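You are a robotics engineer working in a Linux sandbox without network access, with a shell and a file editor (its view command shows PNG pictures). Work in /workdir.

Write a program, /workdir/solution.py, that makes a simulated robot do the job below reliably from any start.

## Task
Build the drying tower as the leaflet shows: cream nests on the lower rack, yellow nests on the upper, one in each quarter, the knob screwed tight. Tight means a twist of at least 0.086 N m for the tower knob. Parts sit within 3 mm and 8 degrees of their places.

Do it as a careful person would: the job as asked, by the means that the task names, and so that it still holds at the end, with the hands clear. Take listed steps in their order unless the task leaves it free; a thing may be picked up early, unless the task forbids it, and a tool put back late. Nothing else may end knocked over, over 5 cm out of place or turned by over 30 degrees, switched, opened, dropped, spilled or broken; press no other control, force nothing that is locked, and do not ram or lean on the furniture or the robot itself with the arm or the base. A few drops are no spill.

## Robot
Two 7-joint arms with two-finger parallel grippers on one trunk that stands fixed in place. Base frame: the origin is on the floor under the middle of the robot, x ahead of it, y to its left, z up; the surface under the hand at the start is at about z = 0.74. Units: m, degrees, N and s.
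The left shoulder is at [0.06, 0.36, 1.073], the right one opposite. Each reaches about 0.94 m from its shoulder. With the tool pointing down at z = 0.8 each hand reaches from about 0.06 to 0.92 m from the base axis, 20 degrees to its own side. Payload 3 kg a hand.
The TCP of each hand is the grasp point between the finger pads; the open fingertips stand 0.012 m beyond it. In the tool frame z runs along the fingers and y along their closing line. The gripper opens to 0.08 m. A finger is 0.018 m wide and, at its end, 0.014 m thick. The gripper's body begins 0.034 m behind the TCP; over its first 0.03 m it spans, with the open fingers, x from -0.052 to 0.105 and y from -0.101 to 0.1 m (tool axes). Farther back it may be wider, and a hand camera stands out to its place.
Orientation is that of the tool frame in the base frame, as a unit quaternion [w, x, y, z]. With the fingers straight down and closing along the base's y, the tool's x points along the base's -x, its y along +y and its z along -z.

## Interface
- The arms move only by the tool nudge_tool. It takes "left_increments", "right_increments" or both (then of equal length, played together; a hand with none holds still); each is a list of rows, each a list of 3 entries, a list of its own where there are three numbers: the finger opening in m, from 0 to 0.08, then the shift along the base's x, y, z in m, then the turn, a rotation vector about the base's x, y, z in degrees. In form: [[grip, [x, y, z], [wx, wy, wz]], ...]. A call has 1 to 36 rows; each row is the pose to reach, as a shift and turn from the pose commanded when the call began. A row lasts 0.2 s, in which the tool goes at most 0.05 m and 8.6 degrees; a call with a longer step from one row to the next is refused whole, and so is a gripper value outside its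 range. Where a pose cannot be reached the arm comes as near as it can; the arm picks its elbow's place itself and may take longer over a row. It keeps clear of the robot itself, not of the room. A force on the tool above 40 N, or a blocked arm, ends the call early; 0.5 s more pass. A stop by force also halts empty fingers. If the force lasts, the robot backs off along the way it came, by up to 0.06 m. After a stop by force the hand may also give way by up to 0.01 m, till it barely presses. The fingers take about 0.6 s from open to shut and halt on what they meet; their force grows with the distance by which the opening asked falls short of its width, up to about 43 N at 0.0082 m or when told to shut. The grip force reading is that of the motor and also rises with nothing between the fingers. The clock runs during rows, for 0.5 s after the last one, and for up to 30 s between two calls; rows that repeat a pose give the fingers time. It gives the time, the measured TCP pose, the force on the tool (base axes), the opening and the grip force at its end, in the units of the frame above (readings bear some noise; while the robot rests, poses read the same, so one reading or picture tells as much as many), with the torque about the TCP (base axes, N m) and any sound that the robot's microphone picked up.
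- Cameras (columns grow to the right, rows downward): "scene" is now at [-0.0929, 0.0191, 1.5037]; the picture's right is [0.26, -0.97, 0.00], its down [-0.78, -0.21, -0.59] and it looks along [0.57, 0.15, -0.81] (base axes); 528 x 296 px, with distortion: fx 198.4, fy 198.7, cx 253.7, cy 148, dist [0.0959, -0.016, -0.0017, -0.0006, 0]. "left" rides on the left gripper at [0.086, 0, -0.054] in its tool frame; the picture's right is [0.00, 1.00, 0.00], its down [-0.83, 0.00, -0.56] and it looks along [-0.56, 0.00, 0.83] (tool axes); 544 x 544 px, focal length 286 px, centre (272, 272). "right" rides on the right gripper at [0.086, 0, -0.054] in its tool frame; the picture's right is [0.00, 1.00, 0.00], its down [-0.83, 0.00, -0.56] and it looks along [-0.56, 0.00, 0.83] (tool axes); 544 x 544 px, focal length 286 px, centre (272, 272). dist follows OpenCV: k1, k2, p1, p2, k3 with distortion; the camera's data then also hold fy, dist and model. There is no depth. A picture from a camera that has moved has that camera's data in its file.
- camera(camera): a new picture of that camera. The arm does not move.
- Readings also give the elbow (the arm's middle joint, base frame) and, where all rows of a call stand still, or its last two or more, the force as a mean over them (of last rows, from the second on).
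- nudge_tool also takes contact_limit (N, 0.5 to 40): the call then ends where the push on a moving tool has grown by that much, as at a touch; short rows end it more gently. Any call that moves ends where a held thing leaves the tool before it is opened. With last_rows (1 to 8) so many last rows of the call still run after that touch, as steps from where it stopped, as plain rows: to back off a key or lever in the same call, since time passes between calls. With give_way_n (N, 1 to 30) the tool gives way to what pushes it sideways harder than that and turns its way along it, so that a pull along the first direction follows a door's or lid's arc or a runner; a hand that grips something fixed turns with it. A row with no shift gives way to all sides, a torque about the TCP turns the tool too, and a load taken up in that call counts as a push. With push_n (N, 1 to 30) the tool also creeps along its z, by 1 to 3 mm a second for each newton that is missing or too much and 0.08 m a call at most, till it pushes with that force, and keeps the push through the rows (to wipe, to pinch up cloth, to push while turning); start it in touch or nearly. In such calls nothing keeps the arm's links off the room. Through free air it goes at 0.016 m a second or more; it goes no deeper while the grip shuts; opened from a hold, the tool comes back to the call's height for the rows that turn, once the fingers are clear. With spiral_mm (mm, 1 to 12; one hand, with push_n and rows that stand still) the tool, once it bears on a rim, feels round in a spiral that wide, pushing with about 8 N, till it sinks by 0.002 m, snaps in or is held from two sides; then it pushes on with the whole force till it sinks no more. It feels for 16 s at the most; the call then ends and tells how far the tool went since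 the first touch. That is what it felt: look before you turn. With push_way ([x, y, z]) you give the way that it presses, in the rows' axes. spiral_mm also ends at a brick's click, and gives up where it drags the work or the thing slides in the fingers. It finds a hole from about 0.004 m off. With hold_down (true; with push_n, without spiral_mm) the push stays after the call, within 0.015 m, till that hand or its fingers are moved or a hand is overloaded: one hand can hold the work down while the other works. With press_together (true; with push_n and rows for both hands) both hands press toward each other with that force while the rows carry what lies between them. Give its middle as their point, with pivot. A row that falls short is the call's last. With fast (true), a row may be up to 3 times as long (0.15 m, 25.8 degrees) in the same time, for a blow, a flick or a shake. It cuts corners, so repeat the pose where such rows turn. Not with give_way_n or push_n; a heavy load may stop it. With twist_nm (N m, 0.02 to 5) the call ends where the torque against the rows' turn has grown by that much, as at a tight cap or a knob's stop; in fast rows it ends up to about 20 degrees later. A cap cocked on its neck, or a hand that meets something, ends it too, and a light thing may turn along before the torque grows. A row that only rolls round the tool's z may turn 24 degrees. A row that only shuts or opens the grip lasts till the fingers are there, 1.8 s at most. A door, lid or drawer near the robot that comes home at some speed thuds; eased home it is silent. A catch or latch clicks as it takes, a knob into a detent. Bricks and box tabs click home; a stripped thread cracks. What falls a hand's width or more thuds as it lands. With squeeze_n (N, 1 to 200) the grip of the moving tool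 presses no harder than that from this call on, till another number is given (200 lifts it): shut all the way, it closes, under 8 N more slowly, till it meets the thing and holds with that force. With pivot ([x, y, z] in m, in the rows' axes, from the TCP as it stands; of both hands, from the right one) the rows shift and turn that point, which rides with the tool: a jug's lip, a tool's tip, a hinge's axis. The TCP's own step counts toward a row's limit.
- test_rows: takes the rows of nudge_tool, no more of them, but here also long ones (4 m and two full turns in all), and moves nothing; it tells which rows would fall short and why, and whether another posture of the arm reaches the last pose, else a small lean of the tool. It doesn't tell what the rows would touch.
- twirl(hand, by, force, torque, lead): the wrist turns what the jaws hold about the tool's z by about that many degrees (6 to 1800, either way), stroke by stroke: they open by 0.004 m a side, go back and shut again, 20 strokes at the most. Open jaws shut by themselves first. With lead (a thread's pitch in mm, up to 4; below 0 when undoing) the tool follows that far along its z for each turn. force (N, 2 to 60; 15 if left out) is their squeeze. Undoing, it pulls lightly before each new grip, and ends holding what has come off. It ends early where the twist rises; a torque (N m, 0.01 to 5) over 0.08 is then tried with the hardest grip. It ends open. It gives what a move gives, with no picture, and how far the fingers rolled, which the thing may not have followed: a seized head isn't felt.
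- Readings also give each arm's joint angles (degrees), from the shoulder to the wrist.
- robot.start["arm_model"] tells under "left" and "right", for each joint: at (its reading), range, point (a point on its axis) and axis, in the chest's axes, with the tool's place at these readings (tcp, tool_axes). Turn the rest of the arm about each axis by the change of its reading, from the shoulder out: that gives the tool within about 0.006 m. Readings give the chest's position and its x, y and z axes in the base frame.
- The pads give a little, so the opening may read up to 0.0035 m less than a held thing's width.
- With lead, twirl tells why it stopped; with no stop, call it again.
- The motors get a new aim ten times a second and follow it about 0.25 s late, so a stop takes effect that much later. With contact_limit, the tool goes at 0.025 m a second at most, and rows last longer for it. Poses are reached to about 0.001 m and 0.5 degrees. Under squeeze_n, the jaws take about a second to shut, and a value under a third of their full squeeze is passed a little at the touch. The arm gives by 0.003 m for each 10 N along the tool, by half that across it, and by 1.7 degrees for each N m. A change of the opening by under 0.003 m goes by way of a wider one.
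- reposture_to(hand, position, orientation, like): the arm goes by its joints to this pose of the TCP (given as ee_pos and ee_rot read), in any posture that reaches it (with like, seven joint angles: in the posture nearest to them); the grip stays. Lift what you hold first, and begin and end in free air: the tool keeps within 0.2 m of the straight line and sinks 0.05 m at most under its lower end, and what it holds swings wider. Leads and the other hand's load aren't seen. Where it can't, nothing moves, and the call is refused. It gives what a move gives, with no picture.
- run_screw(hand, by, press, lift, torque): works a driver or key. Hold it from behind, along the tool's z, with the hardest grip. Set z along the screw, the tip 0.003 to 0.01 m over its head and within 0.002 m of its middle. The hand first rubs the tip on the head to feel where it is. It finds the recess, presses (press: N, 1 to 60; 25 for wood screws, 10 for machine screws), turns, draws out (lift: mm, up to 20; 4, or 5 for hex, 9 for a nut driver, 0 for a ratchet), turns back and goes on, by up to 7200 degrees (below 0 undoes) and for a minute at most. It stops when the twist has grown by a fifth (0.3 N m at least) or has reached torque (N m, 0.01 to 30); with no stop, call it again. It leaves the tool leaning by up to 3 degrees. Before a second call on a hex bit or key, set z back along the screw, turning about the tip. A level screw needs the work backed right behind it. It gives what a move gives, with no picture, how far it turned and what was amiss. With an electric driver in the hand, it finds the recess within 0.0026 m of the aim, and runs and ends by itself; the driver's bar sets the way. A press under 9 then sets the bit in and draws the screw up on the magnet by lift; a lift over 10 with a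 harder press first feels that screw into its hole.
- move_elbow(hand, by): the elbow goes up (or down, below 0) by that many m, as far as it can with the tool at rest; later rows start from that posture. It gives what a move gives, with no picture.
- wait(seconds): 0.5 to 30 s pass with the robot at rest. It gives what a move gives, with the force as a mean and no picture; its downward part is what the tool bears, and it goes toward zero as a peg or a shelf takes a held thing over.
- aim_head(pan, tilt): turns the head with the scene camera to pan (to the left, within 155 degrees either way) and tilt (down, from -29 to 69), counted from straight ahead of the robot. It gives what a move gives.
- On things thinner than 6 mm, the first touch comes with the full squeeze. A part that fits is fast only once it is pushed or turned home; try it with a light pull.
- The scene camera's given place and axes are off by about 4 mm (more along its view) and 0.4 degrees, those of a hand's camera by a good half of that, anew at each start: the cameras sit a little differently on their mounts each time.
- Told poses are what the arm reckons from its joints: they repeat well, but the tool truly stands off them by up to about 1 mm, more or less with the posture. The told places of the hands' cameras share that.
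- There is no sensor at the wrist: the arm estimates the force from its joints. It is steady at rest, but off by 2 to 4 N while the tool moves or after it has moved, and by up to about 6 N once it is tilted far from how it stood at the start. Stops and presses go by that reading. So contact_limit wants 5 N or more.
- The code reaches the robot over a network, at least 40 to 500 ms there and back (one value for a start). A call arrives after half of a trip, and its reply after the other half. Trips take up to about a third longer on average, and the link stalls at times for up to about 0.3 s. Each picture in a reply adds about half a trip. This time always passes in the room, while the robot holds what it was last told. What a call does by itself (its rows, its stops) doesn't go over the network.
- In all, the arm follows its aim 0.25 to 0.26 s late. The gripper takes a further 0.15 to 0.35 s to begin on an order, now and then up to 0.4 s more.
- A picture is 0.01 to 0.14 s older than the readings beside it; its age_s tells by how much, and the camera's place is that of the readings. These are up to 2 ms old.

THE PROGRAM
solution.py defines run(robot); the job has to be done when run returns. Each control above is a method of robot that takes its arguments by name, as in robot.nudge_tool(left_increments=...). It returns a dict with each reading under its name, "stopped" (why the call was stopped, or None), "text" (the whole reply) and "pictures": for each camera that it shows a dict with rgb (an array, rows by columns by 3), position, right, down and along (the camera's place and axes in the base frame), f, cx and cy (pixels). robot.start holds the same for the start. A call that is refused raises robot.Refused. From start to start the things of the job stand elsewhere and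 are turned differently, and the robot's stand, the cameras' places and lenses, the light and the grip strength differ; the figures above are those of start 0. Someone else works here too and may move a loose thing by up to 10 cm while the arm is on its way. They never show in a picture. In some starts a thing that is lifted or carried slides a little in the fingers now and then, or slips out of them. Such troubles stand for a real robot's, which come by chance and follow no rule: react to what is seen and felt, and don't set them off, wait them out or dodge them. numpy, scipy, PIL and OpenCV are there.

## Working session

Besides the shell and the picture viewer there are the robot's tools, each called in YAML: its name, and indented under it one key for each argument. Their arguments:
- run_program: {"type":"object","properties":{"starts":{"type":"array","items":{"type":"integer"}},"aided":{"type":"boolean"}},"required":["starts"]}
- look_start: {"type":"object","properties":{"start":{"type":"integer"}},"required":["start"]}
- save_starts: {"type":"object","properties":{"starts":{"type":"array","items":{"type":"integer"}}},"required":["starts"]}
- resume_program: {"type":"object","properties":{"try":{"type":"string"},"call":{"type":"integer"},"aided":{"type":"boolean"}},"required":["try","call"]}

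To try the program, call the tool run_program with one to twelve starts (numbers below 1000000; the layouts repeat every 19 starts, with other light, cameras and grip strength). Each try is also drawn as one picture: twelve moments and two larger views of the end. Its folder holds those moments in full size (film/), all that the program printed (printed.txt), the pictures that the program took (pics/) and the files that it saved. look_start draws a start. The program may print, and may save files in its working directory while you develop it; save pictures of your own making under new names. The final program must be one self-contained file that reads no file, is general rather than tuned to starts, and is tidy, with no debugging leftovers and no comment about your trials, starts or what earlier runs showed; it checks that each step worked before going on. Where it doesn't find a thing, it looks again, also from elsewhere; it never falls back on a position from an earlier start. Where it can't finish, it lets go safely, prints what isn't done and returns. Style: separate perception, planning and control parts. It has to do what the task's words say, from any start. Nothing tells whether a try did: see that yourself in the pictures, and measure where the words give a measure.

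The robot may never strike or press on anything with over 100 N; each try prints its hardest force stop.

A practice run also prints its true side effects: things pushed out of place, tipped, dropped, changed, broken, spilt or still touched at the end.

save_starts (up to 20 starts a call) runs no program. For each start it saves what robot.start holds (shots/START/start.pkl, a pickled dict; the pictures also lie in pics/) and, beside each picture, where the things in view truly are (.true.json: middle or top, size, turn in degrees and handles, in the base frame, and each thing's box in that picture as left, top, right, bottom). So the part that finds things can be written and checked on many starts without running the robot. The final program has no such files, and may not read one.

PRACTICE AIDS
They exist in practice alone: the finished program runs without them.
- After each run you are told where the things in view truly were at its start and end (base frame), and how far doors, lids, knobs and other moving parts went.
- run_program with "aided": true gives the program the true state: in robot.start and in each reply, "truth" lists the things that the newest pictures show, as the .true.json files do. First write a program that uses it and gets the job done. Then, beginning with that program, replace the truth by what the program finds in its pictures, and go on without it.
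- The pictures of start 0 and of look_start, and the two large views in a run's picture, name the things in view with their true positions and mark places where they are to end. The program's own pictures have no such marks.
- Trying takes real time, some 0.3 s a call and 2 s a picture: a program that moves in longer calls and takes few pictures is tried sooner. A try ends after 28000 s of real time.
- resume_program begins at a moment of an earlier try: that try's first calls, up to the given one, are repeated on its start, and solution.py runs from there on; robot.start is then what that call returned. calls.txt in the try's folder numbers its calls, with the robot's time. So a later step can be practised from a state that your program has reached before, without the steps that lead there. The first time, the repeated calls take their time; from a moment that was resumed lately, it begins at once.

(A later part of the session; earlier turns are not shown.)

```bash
                break
    return best(options) or best(spare)


''')

open(J,'w').write('''# ======================================================================================
# The job
# ======================================================================================

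NEST_TOLERANCE = 0.0017
MAX_TROUBLES, MAX_STEPS = 5, 80

# Rounds of places to look from, each as x, y toward the hand's own side, and yaw.
OVERVIEWS = (((0.38, 0.22, 0), (0.66, 0.22, 0)),
             ((0.52, 0.10, 0), (0.55, 0.30, -80), (0.62, 0.20, -160)),
             ((0.45, 0.34, 0), (0.55, 0.05, 70), (0.72, 0.10, 0)))

# Where a part is tried on the rod's tip: at the measured place, then round it.
PROBES = [np.zeros(2)] + [0.002 * heading(yaw) for yaw in (90, 270, 30, 210, 150, 330)]


class Builder:
    def __init__(self, robot):
        self.arms = {hand: Arm(robot, hand) for hand in SIDE}
        self.world = World()
        self.calibrated = False
        self.in_doubt = True          # whether the robot has to look round before it goes on
        self.just_surveyed = False
        self.taken_from = None        # where the part in the hand was picked up

    # ---- Getting about ----

    def follow_route(self, arm, pose):
        if self.world.room is None:
            arm.move([raised(arm.pose, max(HIGH - arm.pose[2], 0)), pose])
        else:
            arm.move(route(self.world, arm.hand, arm.pose, pose, arm.points))

    def travel(self, arm, pose):
        """Goes to a pose by a clear way. An empty arm that would twist up is straightened high over the table."""
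        pose = unwound(arm.hand, pose)
        if arm.load is None and arm.twisted_for(pose):
            self.follow_route(arm, staging(arm.hand, arm.pose))
            arm.reposture(staging(arm.hand, pose))
        self.follow_route(arm, pose)

    def park(self, arm):
        goal = parking(arm.hand)
        if np.abs(arm.pose - goal)[:3].max() > 0.01:
            self.travel(arm, goal)

    def take_turn(self, hand):
        """Gives the table to one arm."""
        for arm in self.arms.values():
            if arm.hand != hand:
                self.park(arm)
        return self.arms[hand]

    def look_from(self, hand, pose, opening):
        arm = self.take_turn(hand)
        arm.opening = opening
        self.travel(arm, pose)
        return arm.look()

    # ---- Looking round ----

    def overview(self, stations):
        """Pictures from high up, by both hands."""
        return [self.look_from(hand, np.array([x, 0.08 + side * y, HIGH + 0.02, side * yaw, 0]), WIDE_OPEN)
                for hand, side in SIDE.items() for x, y, yaw in stations]

    def calibrate(self):
        """Learns how each camera sits on its hand. Returns the pictures taken for it."""
        views = self.overview(OVERVIEWS[0])
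        for arm in self.arms.values():
            arm.lens.paint = measure_paint([view for view in views if view.lens is arm.lens])
        self.world.room = Room(views, [])
        for hand in reversed(SIDE):
            pose, close = calibration_pose(self.world.room, hand), []
            for twist in np.array([130, 45, -45, -130]) * SIDE[hand]:
                pose[3] += twist - wrist_turn(hand, pose)
                close.append(self.look_from(hand, pose, WIDE_OPEN))
            if calibrate(close + [view for view in views if view.lens is close[0].lens]) > 0.5:
                print(f'The {hand} camera could not be checked against the table.')
            views += close
        self.calibrated = True
        return views

    def find_tower(self, views):
        """Returns whether the tower's deck was seen; if not, the tower is taken to be where it was."""
        world = self.world
        kind, base = (world.deck.kind, world.deck.pos[2]) if world.tower else (FOOT, TABLE)
        sightings = [sighting for view in views for sighting in detect(kind, view, base)
                     if not world.tower or apart(sighting.part.pos, world.deck.pos) < 0.13]
        for deck in confirmed(sightings, views, [])[:1]:
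            world.tower = world.tower or [deck]
            world.move_tower(deck)
            return True
        return False

    def take_stock(self, views):
        """Finds the tower, and the loose parts that stand on the table or in a rack."""
        world = self.world
        world.loose = []
        if self.find_tower(views):
            world.tower = [part for part in world.tower if part not in world.deck_nests]
        if world.tower:
            for kind in world.lost:
                world.admit(find_on_table(kind, views, world.tower + [world.rod]))
            for rack in [part for part in [world.deck] + world.loose if part.kind is RACK]:
                for kind in (kind for kind in world.lost if kind in NESTS):
                    world.admit(find_in_rack(kind, rack, views, [world.rod]))
            world.room = Room(views, world.parts)
        print('stock', [(part.kind.name[:3], *part.pos.round(3).tolist()) for part in world.loose], [k.name for k in world.lost])

    def find_fallen(self, views):
        """Looks from near by wherever the colour of a lost part shows."""
        world = self.world
        for kind in world.lost:
            for spot in likely_spots(kind, views, world.parts, world.open_room):
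                choices = [close_viewpoints(world, kind, spot, hand) for hand in SIDE]
                if kind in world.lost and any(choices):
                    options = min(filter(None, choices), key=lambda options: options[0].cost + options[1].cost)
                    close = [self.look_from(option.hand, option.pose, WIDE_OPEN) for option in options]
                    part = find_any_way_up(kind, spot, close, world.parts)
                    print('fallen', kind.name, spot.round(3), part and (part.middle.round(4), part.axis.round(2)))
                    if part is not None:
                        world.admit([settled(world, part)])
                        world.room = Room(views + close, world.parts)

    def survey(self, views):
        """Takes stock from these pictures, and from more as long as a part is lost."""
        world = self.world
        for stations in (*OVERVIEWS[1:], None):
            self.take_stock(views)
            if world.lost and world.open_room:
                self.find_fallen(views)
            if not stations or not world.lost or any(part.kind is RACK for part in astray(world)):
                break
            views = views + self.overview(stations)
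        if not world.tower:
            raise Trouble('the foot is not to be seen')
        if not world.lost:
            world.open_room = world.room
        for part in sorted(world.loose, key=lambda part: part.kind not in NESTS):
            if part.kind is world.deck_colour and world.on_deck(part) and not part.askew:
                self.inspect_nest(part, SIDE)
            elif part.kind is not KNOB and is_seated(world, part):
                world.add_to_tower(part)
        self.in_doubt, self.just_surveyed = False, True

    # ---- Checks on the way ----

    def locate_tower(self, view, covers=()):
        world, expected = self.world, replace(self.world.deck)
        sighting = fit(expected, view, covers=[world.rod, *covers])
        if sighting.good:
            world.move_tower(sighting.part)
        if not (sighting.good and sighting.bears_out(expected, 0.014)):
            raise Trouble('the tower is not where it was')

    def check_nests(self, view, covers=()):
        for nest in self.world.deck_nests:
            sighting = fit(nest, view, covers=[self.world.rod, *covers])
            if sighting.seen > 0.8 and not sighting.bears_out(nest, 0.005):
                raise Trouble(f'a {nest.kind.name} has left its place')

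    def check_round(self, view, part, reach):
        if not self.just_surveyed and self.world.room.strangers(view, self.world.parts, part.xy, reach):
            raise Trouble(f'something new lies by the {part.kind.name}')

    def check_load(self, arm, view):
        """Follows a part that has slid down between the fingers."""
        held = arm.from_tool(arm.load)
        sighting = fit(held, view, covers=[self.world.rod], moves=0.4 * UP_AND_DOWN)
        print(f'   in hand {held.kind.name} {(sighting.part.pos - held.pos)[2] * 1000:.1f} m{sighting.match:.2f}')
        if sighting.match > 0.6 and abs(sighting.part.pos[2] - held.pos[2]) > 0.002:
            arm.load = arm.to_tool(sighting.part)

    # ---- Picking up and setting down ----

    def reach_for(self, part, option):
        """Brings the open fingers round a part, correcting its place on the way."""
        world, arm, kind, planned = self.world, self.arms[option.hand], part.kind, replace(part)
        view = self.look_from(arm.hand, raised(option.pose, HOVER), opening_for(part))
        covers = [] if kind is FOOT or (kind is KNOB and world.on_rod(part)) else [world.rod]
        sighting = fit(part, view, covers=covers)
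        if world.on_deck(part) and kind is not RACK and sighting.seen < 0.6:
            self.locate_tower(view)
        elif sighting.bears_out(part, 0.014):
            part.pos, part.rot = sighting.part.pos, sighting.part.rot
        else:
            raise Trouble(f'the {kind.name} is not where it was')
        self.check_round(view, part, kind.radius + 0.04)
        pose = option.pose + np.r_[part.xy - planned.xy, 0, wrap(part.yaw - planned.yaw), 0]
        arm.move([raised(pose, 0.035)], step=0.015)
        if not arm.feel_to(pose):
            raise Trouble(f'the hand touched something on its way to the {kind.name}')
        if stands_on_table(part):
            sighting = fit(part, arm.look(), covers=covers)
            if sighting.match < 0.3 or apart(sighting.part.pos, part.pos) > 0.006:
                raise Trouble(f'the {kind.name} has moved')
        return arm

    def pick(self, part, option, lift=HOVER):
        arm = self.reach_for(part, option)
        arm.shut(part.kind)
        arm.load = arm.to_tool(part)
        arm.load.pos[1] = 0
        self.taken_from = part.pos
        if part.kind is not FOOT:
            self.world.loose.remove(part)
        arm.rise(max(lift, ROD_TIP + 0.02 - part.pos[2]) if self.world.on_rod(part) else lift)
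        return arm

    def lower_onto_table(self, arm, spot, yaw, regardless):
        """Returns whether the load got down to the table there; unless regardless, it is lifted again if not."""
        world, kind = self.world, arm.load.kind
        self.travel(arm, raised(poses_holding(arm.load, spot, [yaw])[0], HOVER))
        view = arm.look()
        self.check_load(arm, view)
        in_view = world.parts + [arm.from_tool(arm.load)]
        if regardless or not world.room.strangers(view, in_view, spot[:2], kind.radius + 0.015):
            pose = unwound(arm.hand, poses_holding(arm.load, spot, [yaw])[0])
            arm.feel_to(raised(pose, 0.0015 if kind in NESTS else -0.002), force=5)
            if regardless or arm.pose[2] < pose[2] + 0.007:
                return True
            arm.rise(HOVER)
        return False

    def set_down(self, arm, site, takers):
        """Stands the held part on a free place on the table."""
        world, kind, taken = self.world, arm.load.kind, []
        for last_try in (False, False, False, True):
            option = resting_place(world, arm.hand, arm.load, self.taken_from, site, takers, taken)
            pose = option.pose if option else arm.pose
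            taken.append(at_height(pose[:3] + orientation(pose).apply(arm.load.pos), TABLE))
            if self.lower_onto_table(arm, taken[-1], pose[3], regardless=last_try or not option):
                break
        part = Part(kind, taken[-1], turn(arm.from_tool(arm.load).yaw))
        arm.open(kind.opening)
        arm.rise(HOVER)
        sighting = fit(part, arm.look(), covers=[world.rod])
        if not (sighting.good and sighting.bears_out(part, 0.014)):
            raise Trouble(f'the {kind.name} does not stand where it was set down')
        world.loose.append(sighting.part)

    def move_foot(self, site):
        world = self.world
        foot = world.tower[0]
        options = [grasp(world, foot, hand, leans=(0,)) for hand in SIDE]
        option = best(option for option in options if option and reaches(option.hand, np.r_[site, option.pose[2:]]))
        if option is None:
            raise Trouble('neither hand can move the foot')
        arm = self.pick(foot, option, lift=0.007)
        if not arm.feel_to(np.r_[arm.pose[:2] + site - foot.xy, arm.pose[2:]], force=9):
            print('The foot met something on its way.')
        arm.feel_to(raised(arm.pose, -0.006), force=8)
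        foot.pos = at_height(arm.from_tool(arm.load).pos, TABLE)
        arm.open(FOOT.opening)
        arm.rise(HOVER)
        self.locate_tower(arm.look())

    # ---- Adding to the tower ----

    def bring_over(self, arm, yaw, height):
        """Carries the load to this height over its seat, and measures both again there."""
        kind = arm.load.kind
        self.travel(arm, poses_holding(arm.load, at_height(seat(self.world, kind, yaw).pos, height), [yaw])[0])
        view = arm.look()
        self.check_load(arm, view)
        if kind is not RACK:
            self.locate_tower(view, [arm.from_tool(arm.load)])
        return seat(self.world, kind, yaw)

    def lay_nest(self, arm, yaw):
        world, kind = self.world, arm.load.kind
        target = self.bring_over(arm, yaw, world.deck.pos[2] + HOVER)
        pose = poses_holding(arm.load, target.pos + UP * 0.001, [yaw_of(target.xy - world.deck.xy)])[0]
        pose = unwound(arm.hand, pose)
        pose[2] = max(pose[2], grip_point(target)[2])
        arm.line_up(raised(pose, 0.02))
        arm.feel_to(pose, force=5)
        if arm.pose[2] > pose[2] + 0.004:
            raise Trouble(f'something is in the way of the {kind.name}')
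        arm.open(NEST_OPENING_IN_RACK)
        arm.rise(HOVER)
        world.loose.append(target)
        self.inspect_nest(target, [arm.hand])

    def inspect_nest(self, nest, hands):
        """Measures a nest on the tower from near by, and counts it as done if it lies in its place."""
        world, errors = self.world, []
        choices = [nest_viewpoints(world, nest, hand, self.arms[hand].pose[3]) for hand in hands]
        if not any(choices):
            raise Trouble(f'the {nest.kind.name} cannot be seen from near by')
        for option in min(filter(None, choices), key=lambda options: options[0].cost - 5 * len(options)):
            view = self.look_from(option.hand, option.pose, NEST_OPENING_IN_RACK)
            self.locate_tower(view)
            sighting = fit(nest, view, covers=[world.rod])
            if not sighting.bears_out(nest, 0.014):
                raise Trouble(f'the {nest.kind.name} does not lie flat in its quarter')
            place = seat(world, nest.kind, yaw_of(nest.xy - world.deck.xy)).pos
            errors.append(sighting.part.pos - place)
            nest.pos = place + np.mean(errors, axis=0)
        miss = np.linalg.norm(np.mean(errors, axis=0))
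        print(f'A {nest.kind.name} lies {miss * 1000:.1f} mm from its place.')
        if miss < NEST_TOLERANCE:
            world.add_to_tower(nest)

    def meet_rod(self, arm, yaw, depth, enough):
        """Lowers the load over the rod's tip by up to depth, feeling round till it goes deep enough."""
        target = self.bring_over(arm, yaw, ROD_TIP + 0.02)
        for probe in PROBES:
            pose = unwound(arm.hand, poses_holding(arm.load, at_height(target.xy + probe, ROD_TIP), [yaw])[0])
            arm.line_up(raised(pose, 0.005))
            arm.feel_to(np.r_[pose[:2], max(pose[2] - depth, ROD_TIP - 0.029), pose[3:]], force=5)
            reached = pose[2] - arm.pose[2]
            print(f'The {target.kind.name} went {reached * 1000:.1f} mm down the rod.')
            if reached > enough:
                return reached
            arm.rise(reached + 0.005)
        raise Trouble(f'the {target.kind.name} missed the rod')

    def slide_on(self, arm, yaw):
        world, kind = self.world, arm.load.kind
        depth = self.meet_rod(arm, yaw, ROD_TIP - world.stack_top + 0.002, enough=0.009)
        held = arm.from_tool(arm.load)
        if kind is RACK and depth > 0.03 and not rod_shows(held, arm.look()):
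            raise Trouble('the rack missed the rod')
        arm.open(kind.opening)
        arm.rise(ROD_TIP + 0.04 - arm.pose[2])
        target = replace(seat(world, kind), rot=turn(held.yaw))
        if kind is RACK:
            sighting = fit(target, arm.look(), covers=[world.rod], moves=MOVES[[0, 1, 2, 5]])
        else:
            sighting = fit(target, arm.look(), moves=UP_AND_DOWN)
        print(f'seated {sighting.part.pos - target.pos} {sighting.match}')
        if not (sighting.bears_out(target, 0.006) and is_seated(world, sighting.part)):
            raise Trouble(f'the {kind.name} is not seated')
        world.add_to_tower(sighting.part)

    def tighten(self, arm):
        """Screws home the knob, which is on the rod and between the fingers."""
        world = self.world
        tight = any(arm.twirl(1080, TIGHT_TWIST) for _ in range(6))
        arm.open(KNOB.opening)
        arm.rise(HOVER)
        view = arm.look()
        self.locate_tower(view)
        target = seat(world, KNOB)
        sighting = fit(target, view, moves=UP_AND_DOWN)
        print(f'seated {sighting.part.pos[2] - world.stack_top} {sighting.match} {tight}')
        if not (tight and sighting.bears_out(target, 0.003)):
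            raise Trouble('the knob is not screwed home')
        world.add_to_tower(target)
        self.check_nests(view, [target])

    # ---- The order of things ----

    def move_aside(self, parts, site):
        """Stands the first of these parts that a hand can take on the table. Returns whether there was one."""
        for part in parts:
            option = best(grasp(self.world, part, hand) for hand in SIDE)
            if option:
                print(f'Moving a {part.kind.name} aside.')
                self.set_down(self.pick(part, option), site, list(SIDE))
                return True
        return False

    def make_room(self):
        """Does one thing that the next rack has to wait for. Returns False if there is none."""
        world = self.world
        site = choose_site(world) if len(world.tower) == 1 else world.deck.xy
        if self.move_aside(in_the_way(world, site), site):
            return True
        if apart(site, world.deck.pos) > 0:
            print('Moving the foot to where both hands can work on it.')
            self.move_foot(site)
            return True
        return False

    def look_ahead(self, place):
        """A rack in the hand hides the tower, so the hand looks at the tower first."""
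        view = self.look_from(place.hand, raised(place.pose, ROD_TIP + 0.03 - place.pose[2]), RACK.opening)
        self.locate_tower(view)
        self.check_nests(view)
        self.check_round(view, self.world.deck, RACK.radius + 0.02)

    def add_next(self):
        world, kind = self.world, self.world.next_kind
        part, option = next_grasp(world)
        if part is None:
            raise Trouble(f'no {kind.name} can be reached')
        if kind is KNOB and world.on_rod(part):
            arm = self.reach_for(part, option)
            world.loose.remove(part)
            return self.tighten(arm)
        place = placing(world, kind, option.hand) if kind is RACK else None
        if place:
            self.look_ahead(place)
        arm = self.pick(part, option)
        place = place or placing(world, kind, arm.hand, arm.pose[3])
        if place is None or option.pose[4] != 0:
            print(f'Bringing a {kind.name} nearer.')
            self.set_down(arm, world.deck.xy, [hand for hand in SIDE if placing(world, kind, hand)] or list(SIDE))
        elif kind in NESTS:
            self.lay_nest(arm, place.pose[3])
        elif kind is KNOB:
            self.meet_rod(arm, place.pose[3], 0.008, enough=0.001)
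            self.tighten(arm)
        else:
            self.slide_on(arm, place.pose[3])

    def step(self):
        world = self.world
        if self.move_aside(astray(world), world.deck.xy):
            self.in_doubt = True
        elif not (world.next_kind is RACK and self.make_room()):
            self.add_next()
        self.just_surveyed = False

    def let_go(self):
        """Sets down what a hand still holds, and takes both hands out of the way."""
        world = self.world
        for arm in sorted(self.arms.values(), key=lambda arm: arm.pose[2]):
            if arm.opening == 0 and (arm.load is None or arm.load.kind is FOOT):
                arm.open(min(arm.width + 0.02, WIDE_OPEN))
            over_tower = world.tower and apart(arm.pose, world.deck.pos) < 0.1
            clear = ROD_TIP + 0.055 if over_tower else TABLE + 0.065
            if arm.pose[2] < clear - 0.005:
                arm.rise(clear - arm.pose[2])
            if arm.load is not None:
                self.set_down(arm, world.deck.xy, list(SIDE))
            self.park(arm)

    def note(self, trouble):
        print(f'Trouble: {trouble}.')
        arm = min(self.arms.values(), key=lambda arm: arm.pose[2])
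        self.world.setbacks.append((arm.hand, arm.pose))
        self.in_doubt = True

    def build(self):
        for _ in range(MAX_STEPS):
            try:
                if not self.calibrated:
                    self.survey(self.calibrate())
                elif self.in_doubt:
                    self.let_go()
                    self.survey(self.overview(OVERVIEWS[0]))
                if self.world.next_kind is None:
                    return
                self.step()
            except Trouble as trouble:
                self.note(trouble)
                if len(self.world.setbacks) > MAX_TROUBLES:
                    return

    def finish(self):
        for _ in range(3):
            try:
                return self.let_go()
            except Trouble as trouble:
                self.note(trouble)


def run(robot):
    builder = Builder(robot)
    builder.build()
    builder.finish()
    left = [kind.name for kind in builder.world.missing]
    print(f'Not done: {", ".join(left)}.' if left else 'The tower is built and its knob is tight.')
''')
E
sed -n 14,100p src/2_planning.py; dev/mk.sh dev
cat > dev/mockdrop.py <<'E'
"""mockdrop.py start:kind:how ... : the first such part that is carried falls."""
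exec(open('/workdir/dev/mock.py').read().split("if __name__")[0])
for a in sys.argv[1:]:
    st,w,how=a.split(':'); kind={k.name.split()[0]:k for k in KINDS}[w]; done=[]; rng=np.random.default_rng(int(st))
    def hook(M,h,p):
        d=apart(p.pos,M.foot.pos)
        if done or p.kind is not kind or p.pos[2]<.78: return False
        if how in('deck','rod') and d>(.003 if how=='rod' else .06): return False
        if how=='rod' and p.pos[2]>ROD_TIP-.004: return False
        done.append(1)
        if how in('rod','flat'): M.drop(h); return True
        M.held[h]=None
        if how=='lie': M.lay(p,p.pos,rng.uniform(0,360))
        if how=='deck': M.lay(p,p.pos,rng.uniform(0,360),max(q.pos[2] for q in M.parts if q.kind is RACK)+.0205)
        if how=='inv': p.rot=tip(0,180); p.pos=at_height(p.pos,TABLE+p.kind.height)
        if how=='tilt': p.rot=tip(rng.uniform(0,360),20)*turn(33); p.pos[2]+=TABLE-p.span[0]
        builtins.print('   DROP',p.middle.round(4),p.axis.round(2)); return True
    builtins.print('==',a); go(int(st),hook,quiet=('   in hand','stock','seated','A cream nest lies','A yellow nest lies','The rack went','The spacer went','The knob went'))
E
export OMP_NUM_THREADS=1 OPENBLAS_NUM_THREADS=1; (timeout 560 python3 dev/mockdrop.py 0:spacer:lie 3:knob:inv 7:rack:tilt 13:spacer:deck > /tmp/m1.txt 2>&1 &); timeout 560 python3 dev/mockdrop.py 2:knob:lie 9:rack:rod 11:spacer:rod 18:cream:tilt  > /tmp/m2.txt 2>&1; sleep 15; cat /tmp/m1.txt /tmp/m2.txt | cut -c1-220
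```

```text
LEAST_GAP, SAFE_GAP, GOOD_GAP = 0.003, 0.011, 0.015
NEST_GRIP_IN_RACK = 0.020     # keeps the fingertips over the spokes and the camera's stalk over the rod
NEST_OPENING_IN_RACK = 0.060
FALLEN_GRIP = 0.0245          # along a fallen part's axis: high enough for the hand to lean over as it stands it up
LEAN_RANGE = (-56, 22)        # beyond these the hand or its camera meets the table


@dataclass
class World:
    """What is known."""
    tower: list = field(default_factory=list)
    loose: list = field(default_factory=list)
    room: Room = None
    open_room: Room = None                            # the room as it was when last no part was lost
    setbacks: list = field(default_factory=list)      # hands and poses at which something went wrong

    @property
    def rod(self):
        return Part(ROD, self.tower[0].pos)

    @property
    def parts(self):
        return self.loose + self.tower + ([self.rod] if self.tower else [])

    @property
    def deck(self):
        """The top rack, or the foot before there is one."""
        return [part for part in self.tower if part.kind in (FOOT, RACK)][-1]

    @property
    def deck_nests(self):
        return [part for part in self.tower if part.kind in NESTS and part.pos[2] > self.deck.pos[2]]

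    @property
    def deck_colour(self):
        return (None, CREAM, YELLOW)[sum(part.kind is RACK for part in self.tower)]

    @property
    def stack_top(self):
        return max(part.pos[2] + part.kind.height for part in self.tower if part.kind not in NESTS)

    @property
    def missing(self):
        """The kinds of part that the tower still lacks, in the leaflet's order."""
        kinds = list(LEAFLET_ORDER)
        for part in self.tower:
            kinds.remove(part.kind)
        return kinds

    @property
    def next_kind(self):
        return next(iter(self.missing), None)

    @property
    def lost(self):
        """The kinds of part that are neither on the tower nor known to lie anywhere."""
        return [kind for kind in KINDS if self.missing.count(kind) > sum(part.kind is kind for part in self.loose)]

    def admit(self, parts):
        for part in parts:
            if part.kind in self.lost and not any(overlap(part, other) for other in self.loose + self.tower):
                self.loose.append(part)

    def add_to_tower(self, part):
        """Counts a part as done; one on the rod is taken to sit exactly in its place."""
        self.loose = [other for other in self.loose if other is not part]
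        self.tower.append(part if part.kind in NESTS else replace(seat(self, part.kind), rot=part.rot))

    def on_rod(self, part):
        return apart(part.middle, self.rod.pos) < 0.015 and part.kind is not FOOT

    def on_deck(self, part):
        return apart(part.middle, self.rod.pos) < RACK_INSIDE and part.span[0] > self.deck.pos[2] + 0.001

    def move_tower(self, deck):
        """Takes over a new measurement of the deck for the whole tower and what lies on it."""
        old = replace(self.deck)
        swing = turn(wrap(deck.yaw - old.yaw, 90))
        for part in self.tower + [part for part in self.loose if self.on_deck(part)]:
            part.pos = at_height(deck.xy, old.pos[2]) + swing.apply(part.pos - old.pos)
        self.deck.rot = swing * old.rot


# ---- What an arm can reach ----

def shoulder(hand):
    return np.array([0.06, 0.36 * SIDE[hand], 1.073])
1809 solution.py
== 0:spacer:lie
   DROP [0.485  0.209  0.7528] [-0.65 -0.76  0.  ]
  [140 249s] Trouble: the spacer slipped out of the fingers.
  [157 285s] fallen spacer [0.485 0.209 0.754] (array([0.485 , 0.209 , 0.7528]), array([-0.65, -0.76,  0.  ]))
  [157 285s] Moving a spacer aside.
  [171 306s] Trouble: the spacer does not stand where it was set down.
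  [186 340s] fallen spacer [0.547 0.276 0.758] (array([0.5468, 0.2752, 0.7528]), array([0.86, 0.5 , 0.  ]))
  [186 340s] Moving a spacer aside.
  [228 417s] Trouble: the spacer is not seated.
  [290 553s] Trouble: no spacer can be reached.
  [353 693s] Trouble: no spacer can be reached.
  [416 833s] Trouble: no spacer can be reached.
  [419 843s] Not done: spacer, rack, yellow nest, yellow nest, yellow nest, yellow nest, knob.
0 13 ('nests max 335.2', [('foo', 0.74), ('rac', 0.764), ('spa', 0.774)]) 135s
== 3:knob:inv
   DROP [0.502 0.148 0.757] [ 0.  0. -1.]
  [280 493s] Trouble: the knob slipped out of the fingers.
  [335 770s] Trouble: the knob is not screwed home.
  [402 922s] Trouble: no knob can be reached.
  [471 1078s] Trouble: no knob can be reached.
  [540 1235s] Trouble: no knob can be reached.
== 2:knob:lie
  [121 221s] Bringing a cream nest nearer.
  [281 497s] Bringing a yellow nest nearer.
   DROP [ 0.461 -0.051  0.757] [-0.07  1.    0.  ]
  [322 567s] Trouble: the knob slipped out of the fingers.
  [379 1024s] Trouble: the knob is not screwed home.
  [442 1161s] Trouble: no knob can be reached.
  [506 1301s] Trouble: no knob can be reached.
  [570 1441s] Trouble: no knob can be reached.
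  [634 1581s] Trouble: no knob can be reached.
  [637 1590s] Not done: knob.
2 13 ('nests max 1.1', [('foo', 0.74), ('rac', 0.764), ('rac', 0.818), ('spa', 0.784)]) 124s
== 9:rack:rod
  [45 89s] Trouble: the rack slipped out of the fingers.
  [62 122s] fallen rack [0.542 0.068 0.827] (array([0.5478, 0.047 , 0.7745]), array([0., 0., 1.]))
  [158 284s] Moving a yellow nest aside.
  [322 744s] The tower is built and its knob is tight.
9 13 ('nests max 1.1', [('foo', 0.74), ('rac', 0.818), ('rac', 0.764), ('spa', 0.784), ('kno', 0.838)]) 38s
== 11:spacer:rod
  [144 264s] Trouble: the spacer slipped out of the fingers.
  [162 299s] fallen spacer [0.551 0.063 0.793] (array([0.55  , 0.063 , 0.8005]), array([0., 0., 1.]))
  [162 299s] Moving a yellow nest aside.
  [190 347s] Bringing a rack nearer.
  [322 744s] The tower is built and its knob is tight.
11 13 ('nests max 1.6', [('foo', 0.74), ('rac', 0.818), ('rac', 0.764), ('spa', 0.784), ('kno', 0.838)]) 36s
== 18:cream:tilt
   DROP [ 0.6398 -0.0944  0.7554] [-0.28  0.2   0.94]
  [60 116s] Trouble: the cream nest slipped out of the fingers.
  [312 739s] The tower is built and its knob is tight.
18 13 ('nests max 1.7', [('foo', 0.74), ('rac', 0.818), ('rac', 0.764), ('spa', 0.784), ('kno', 0.838)]) 32s
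```

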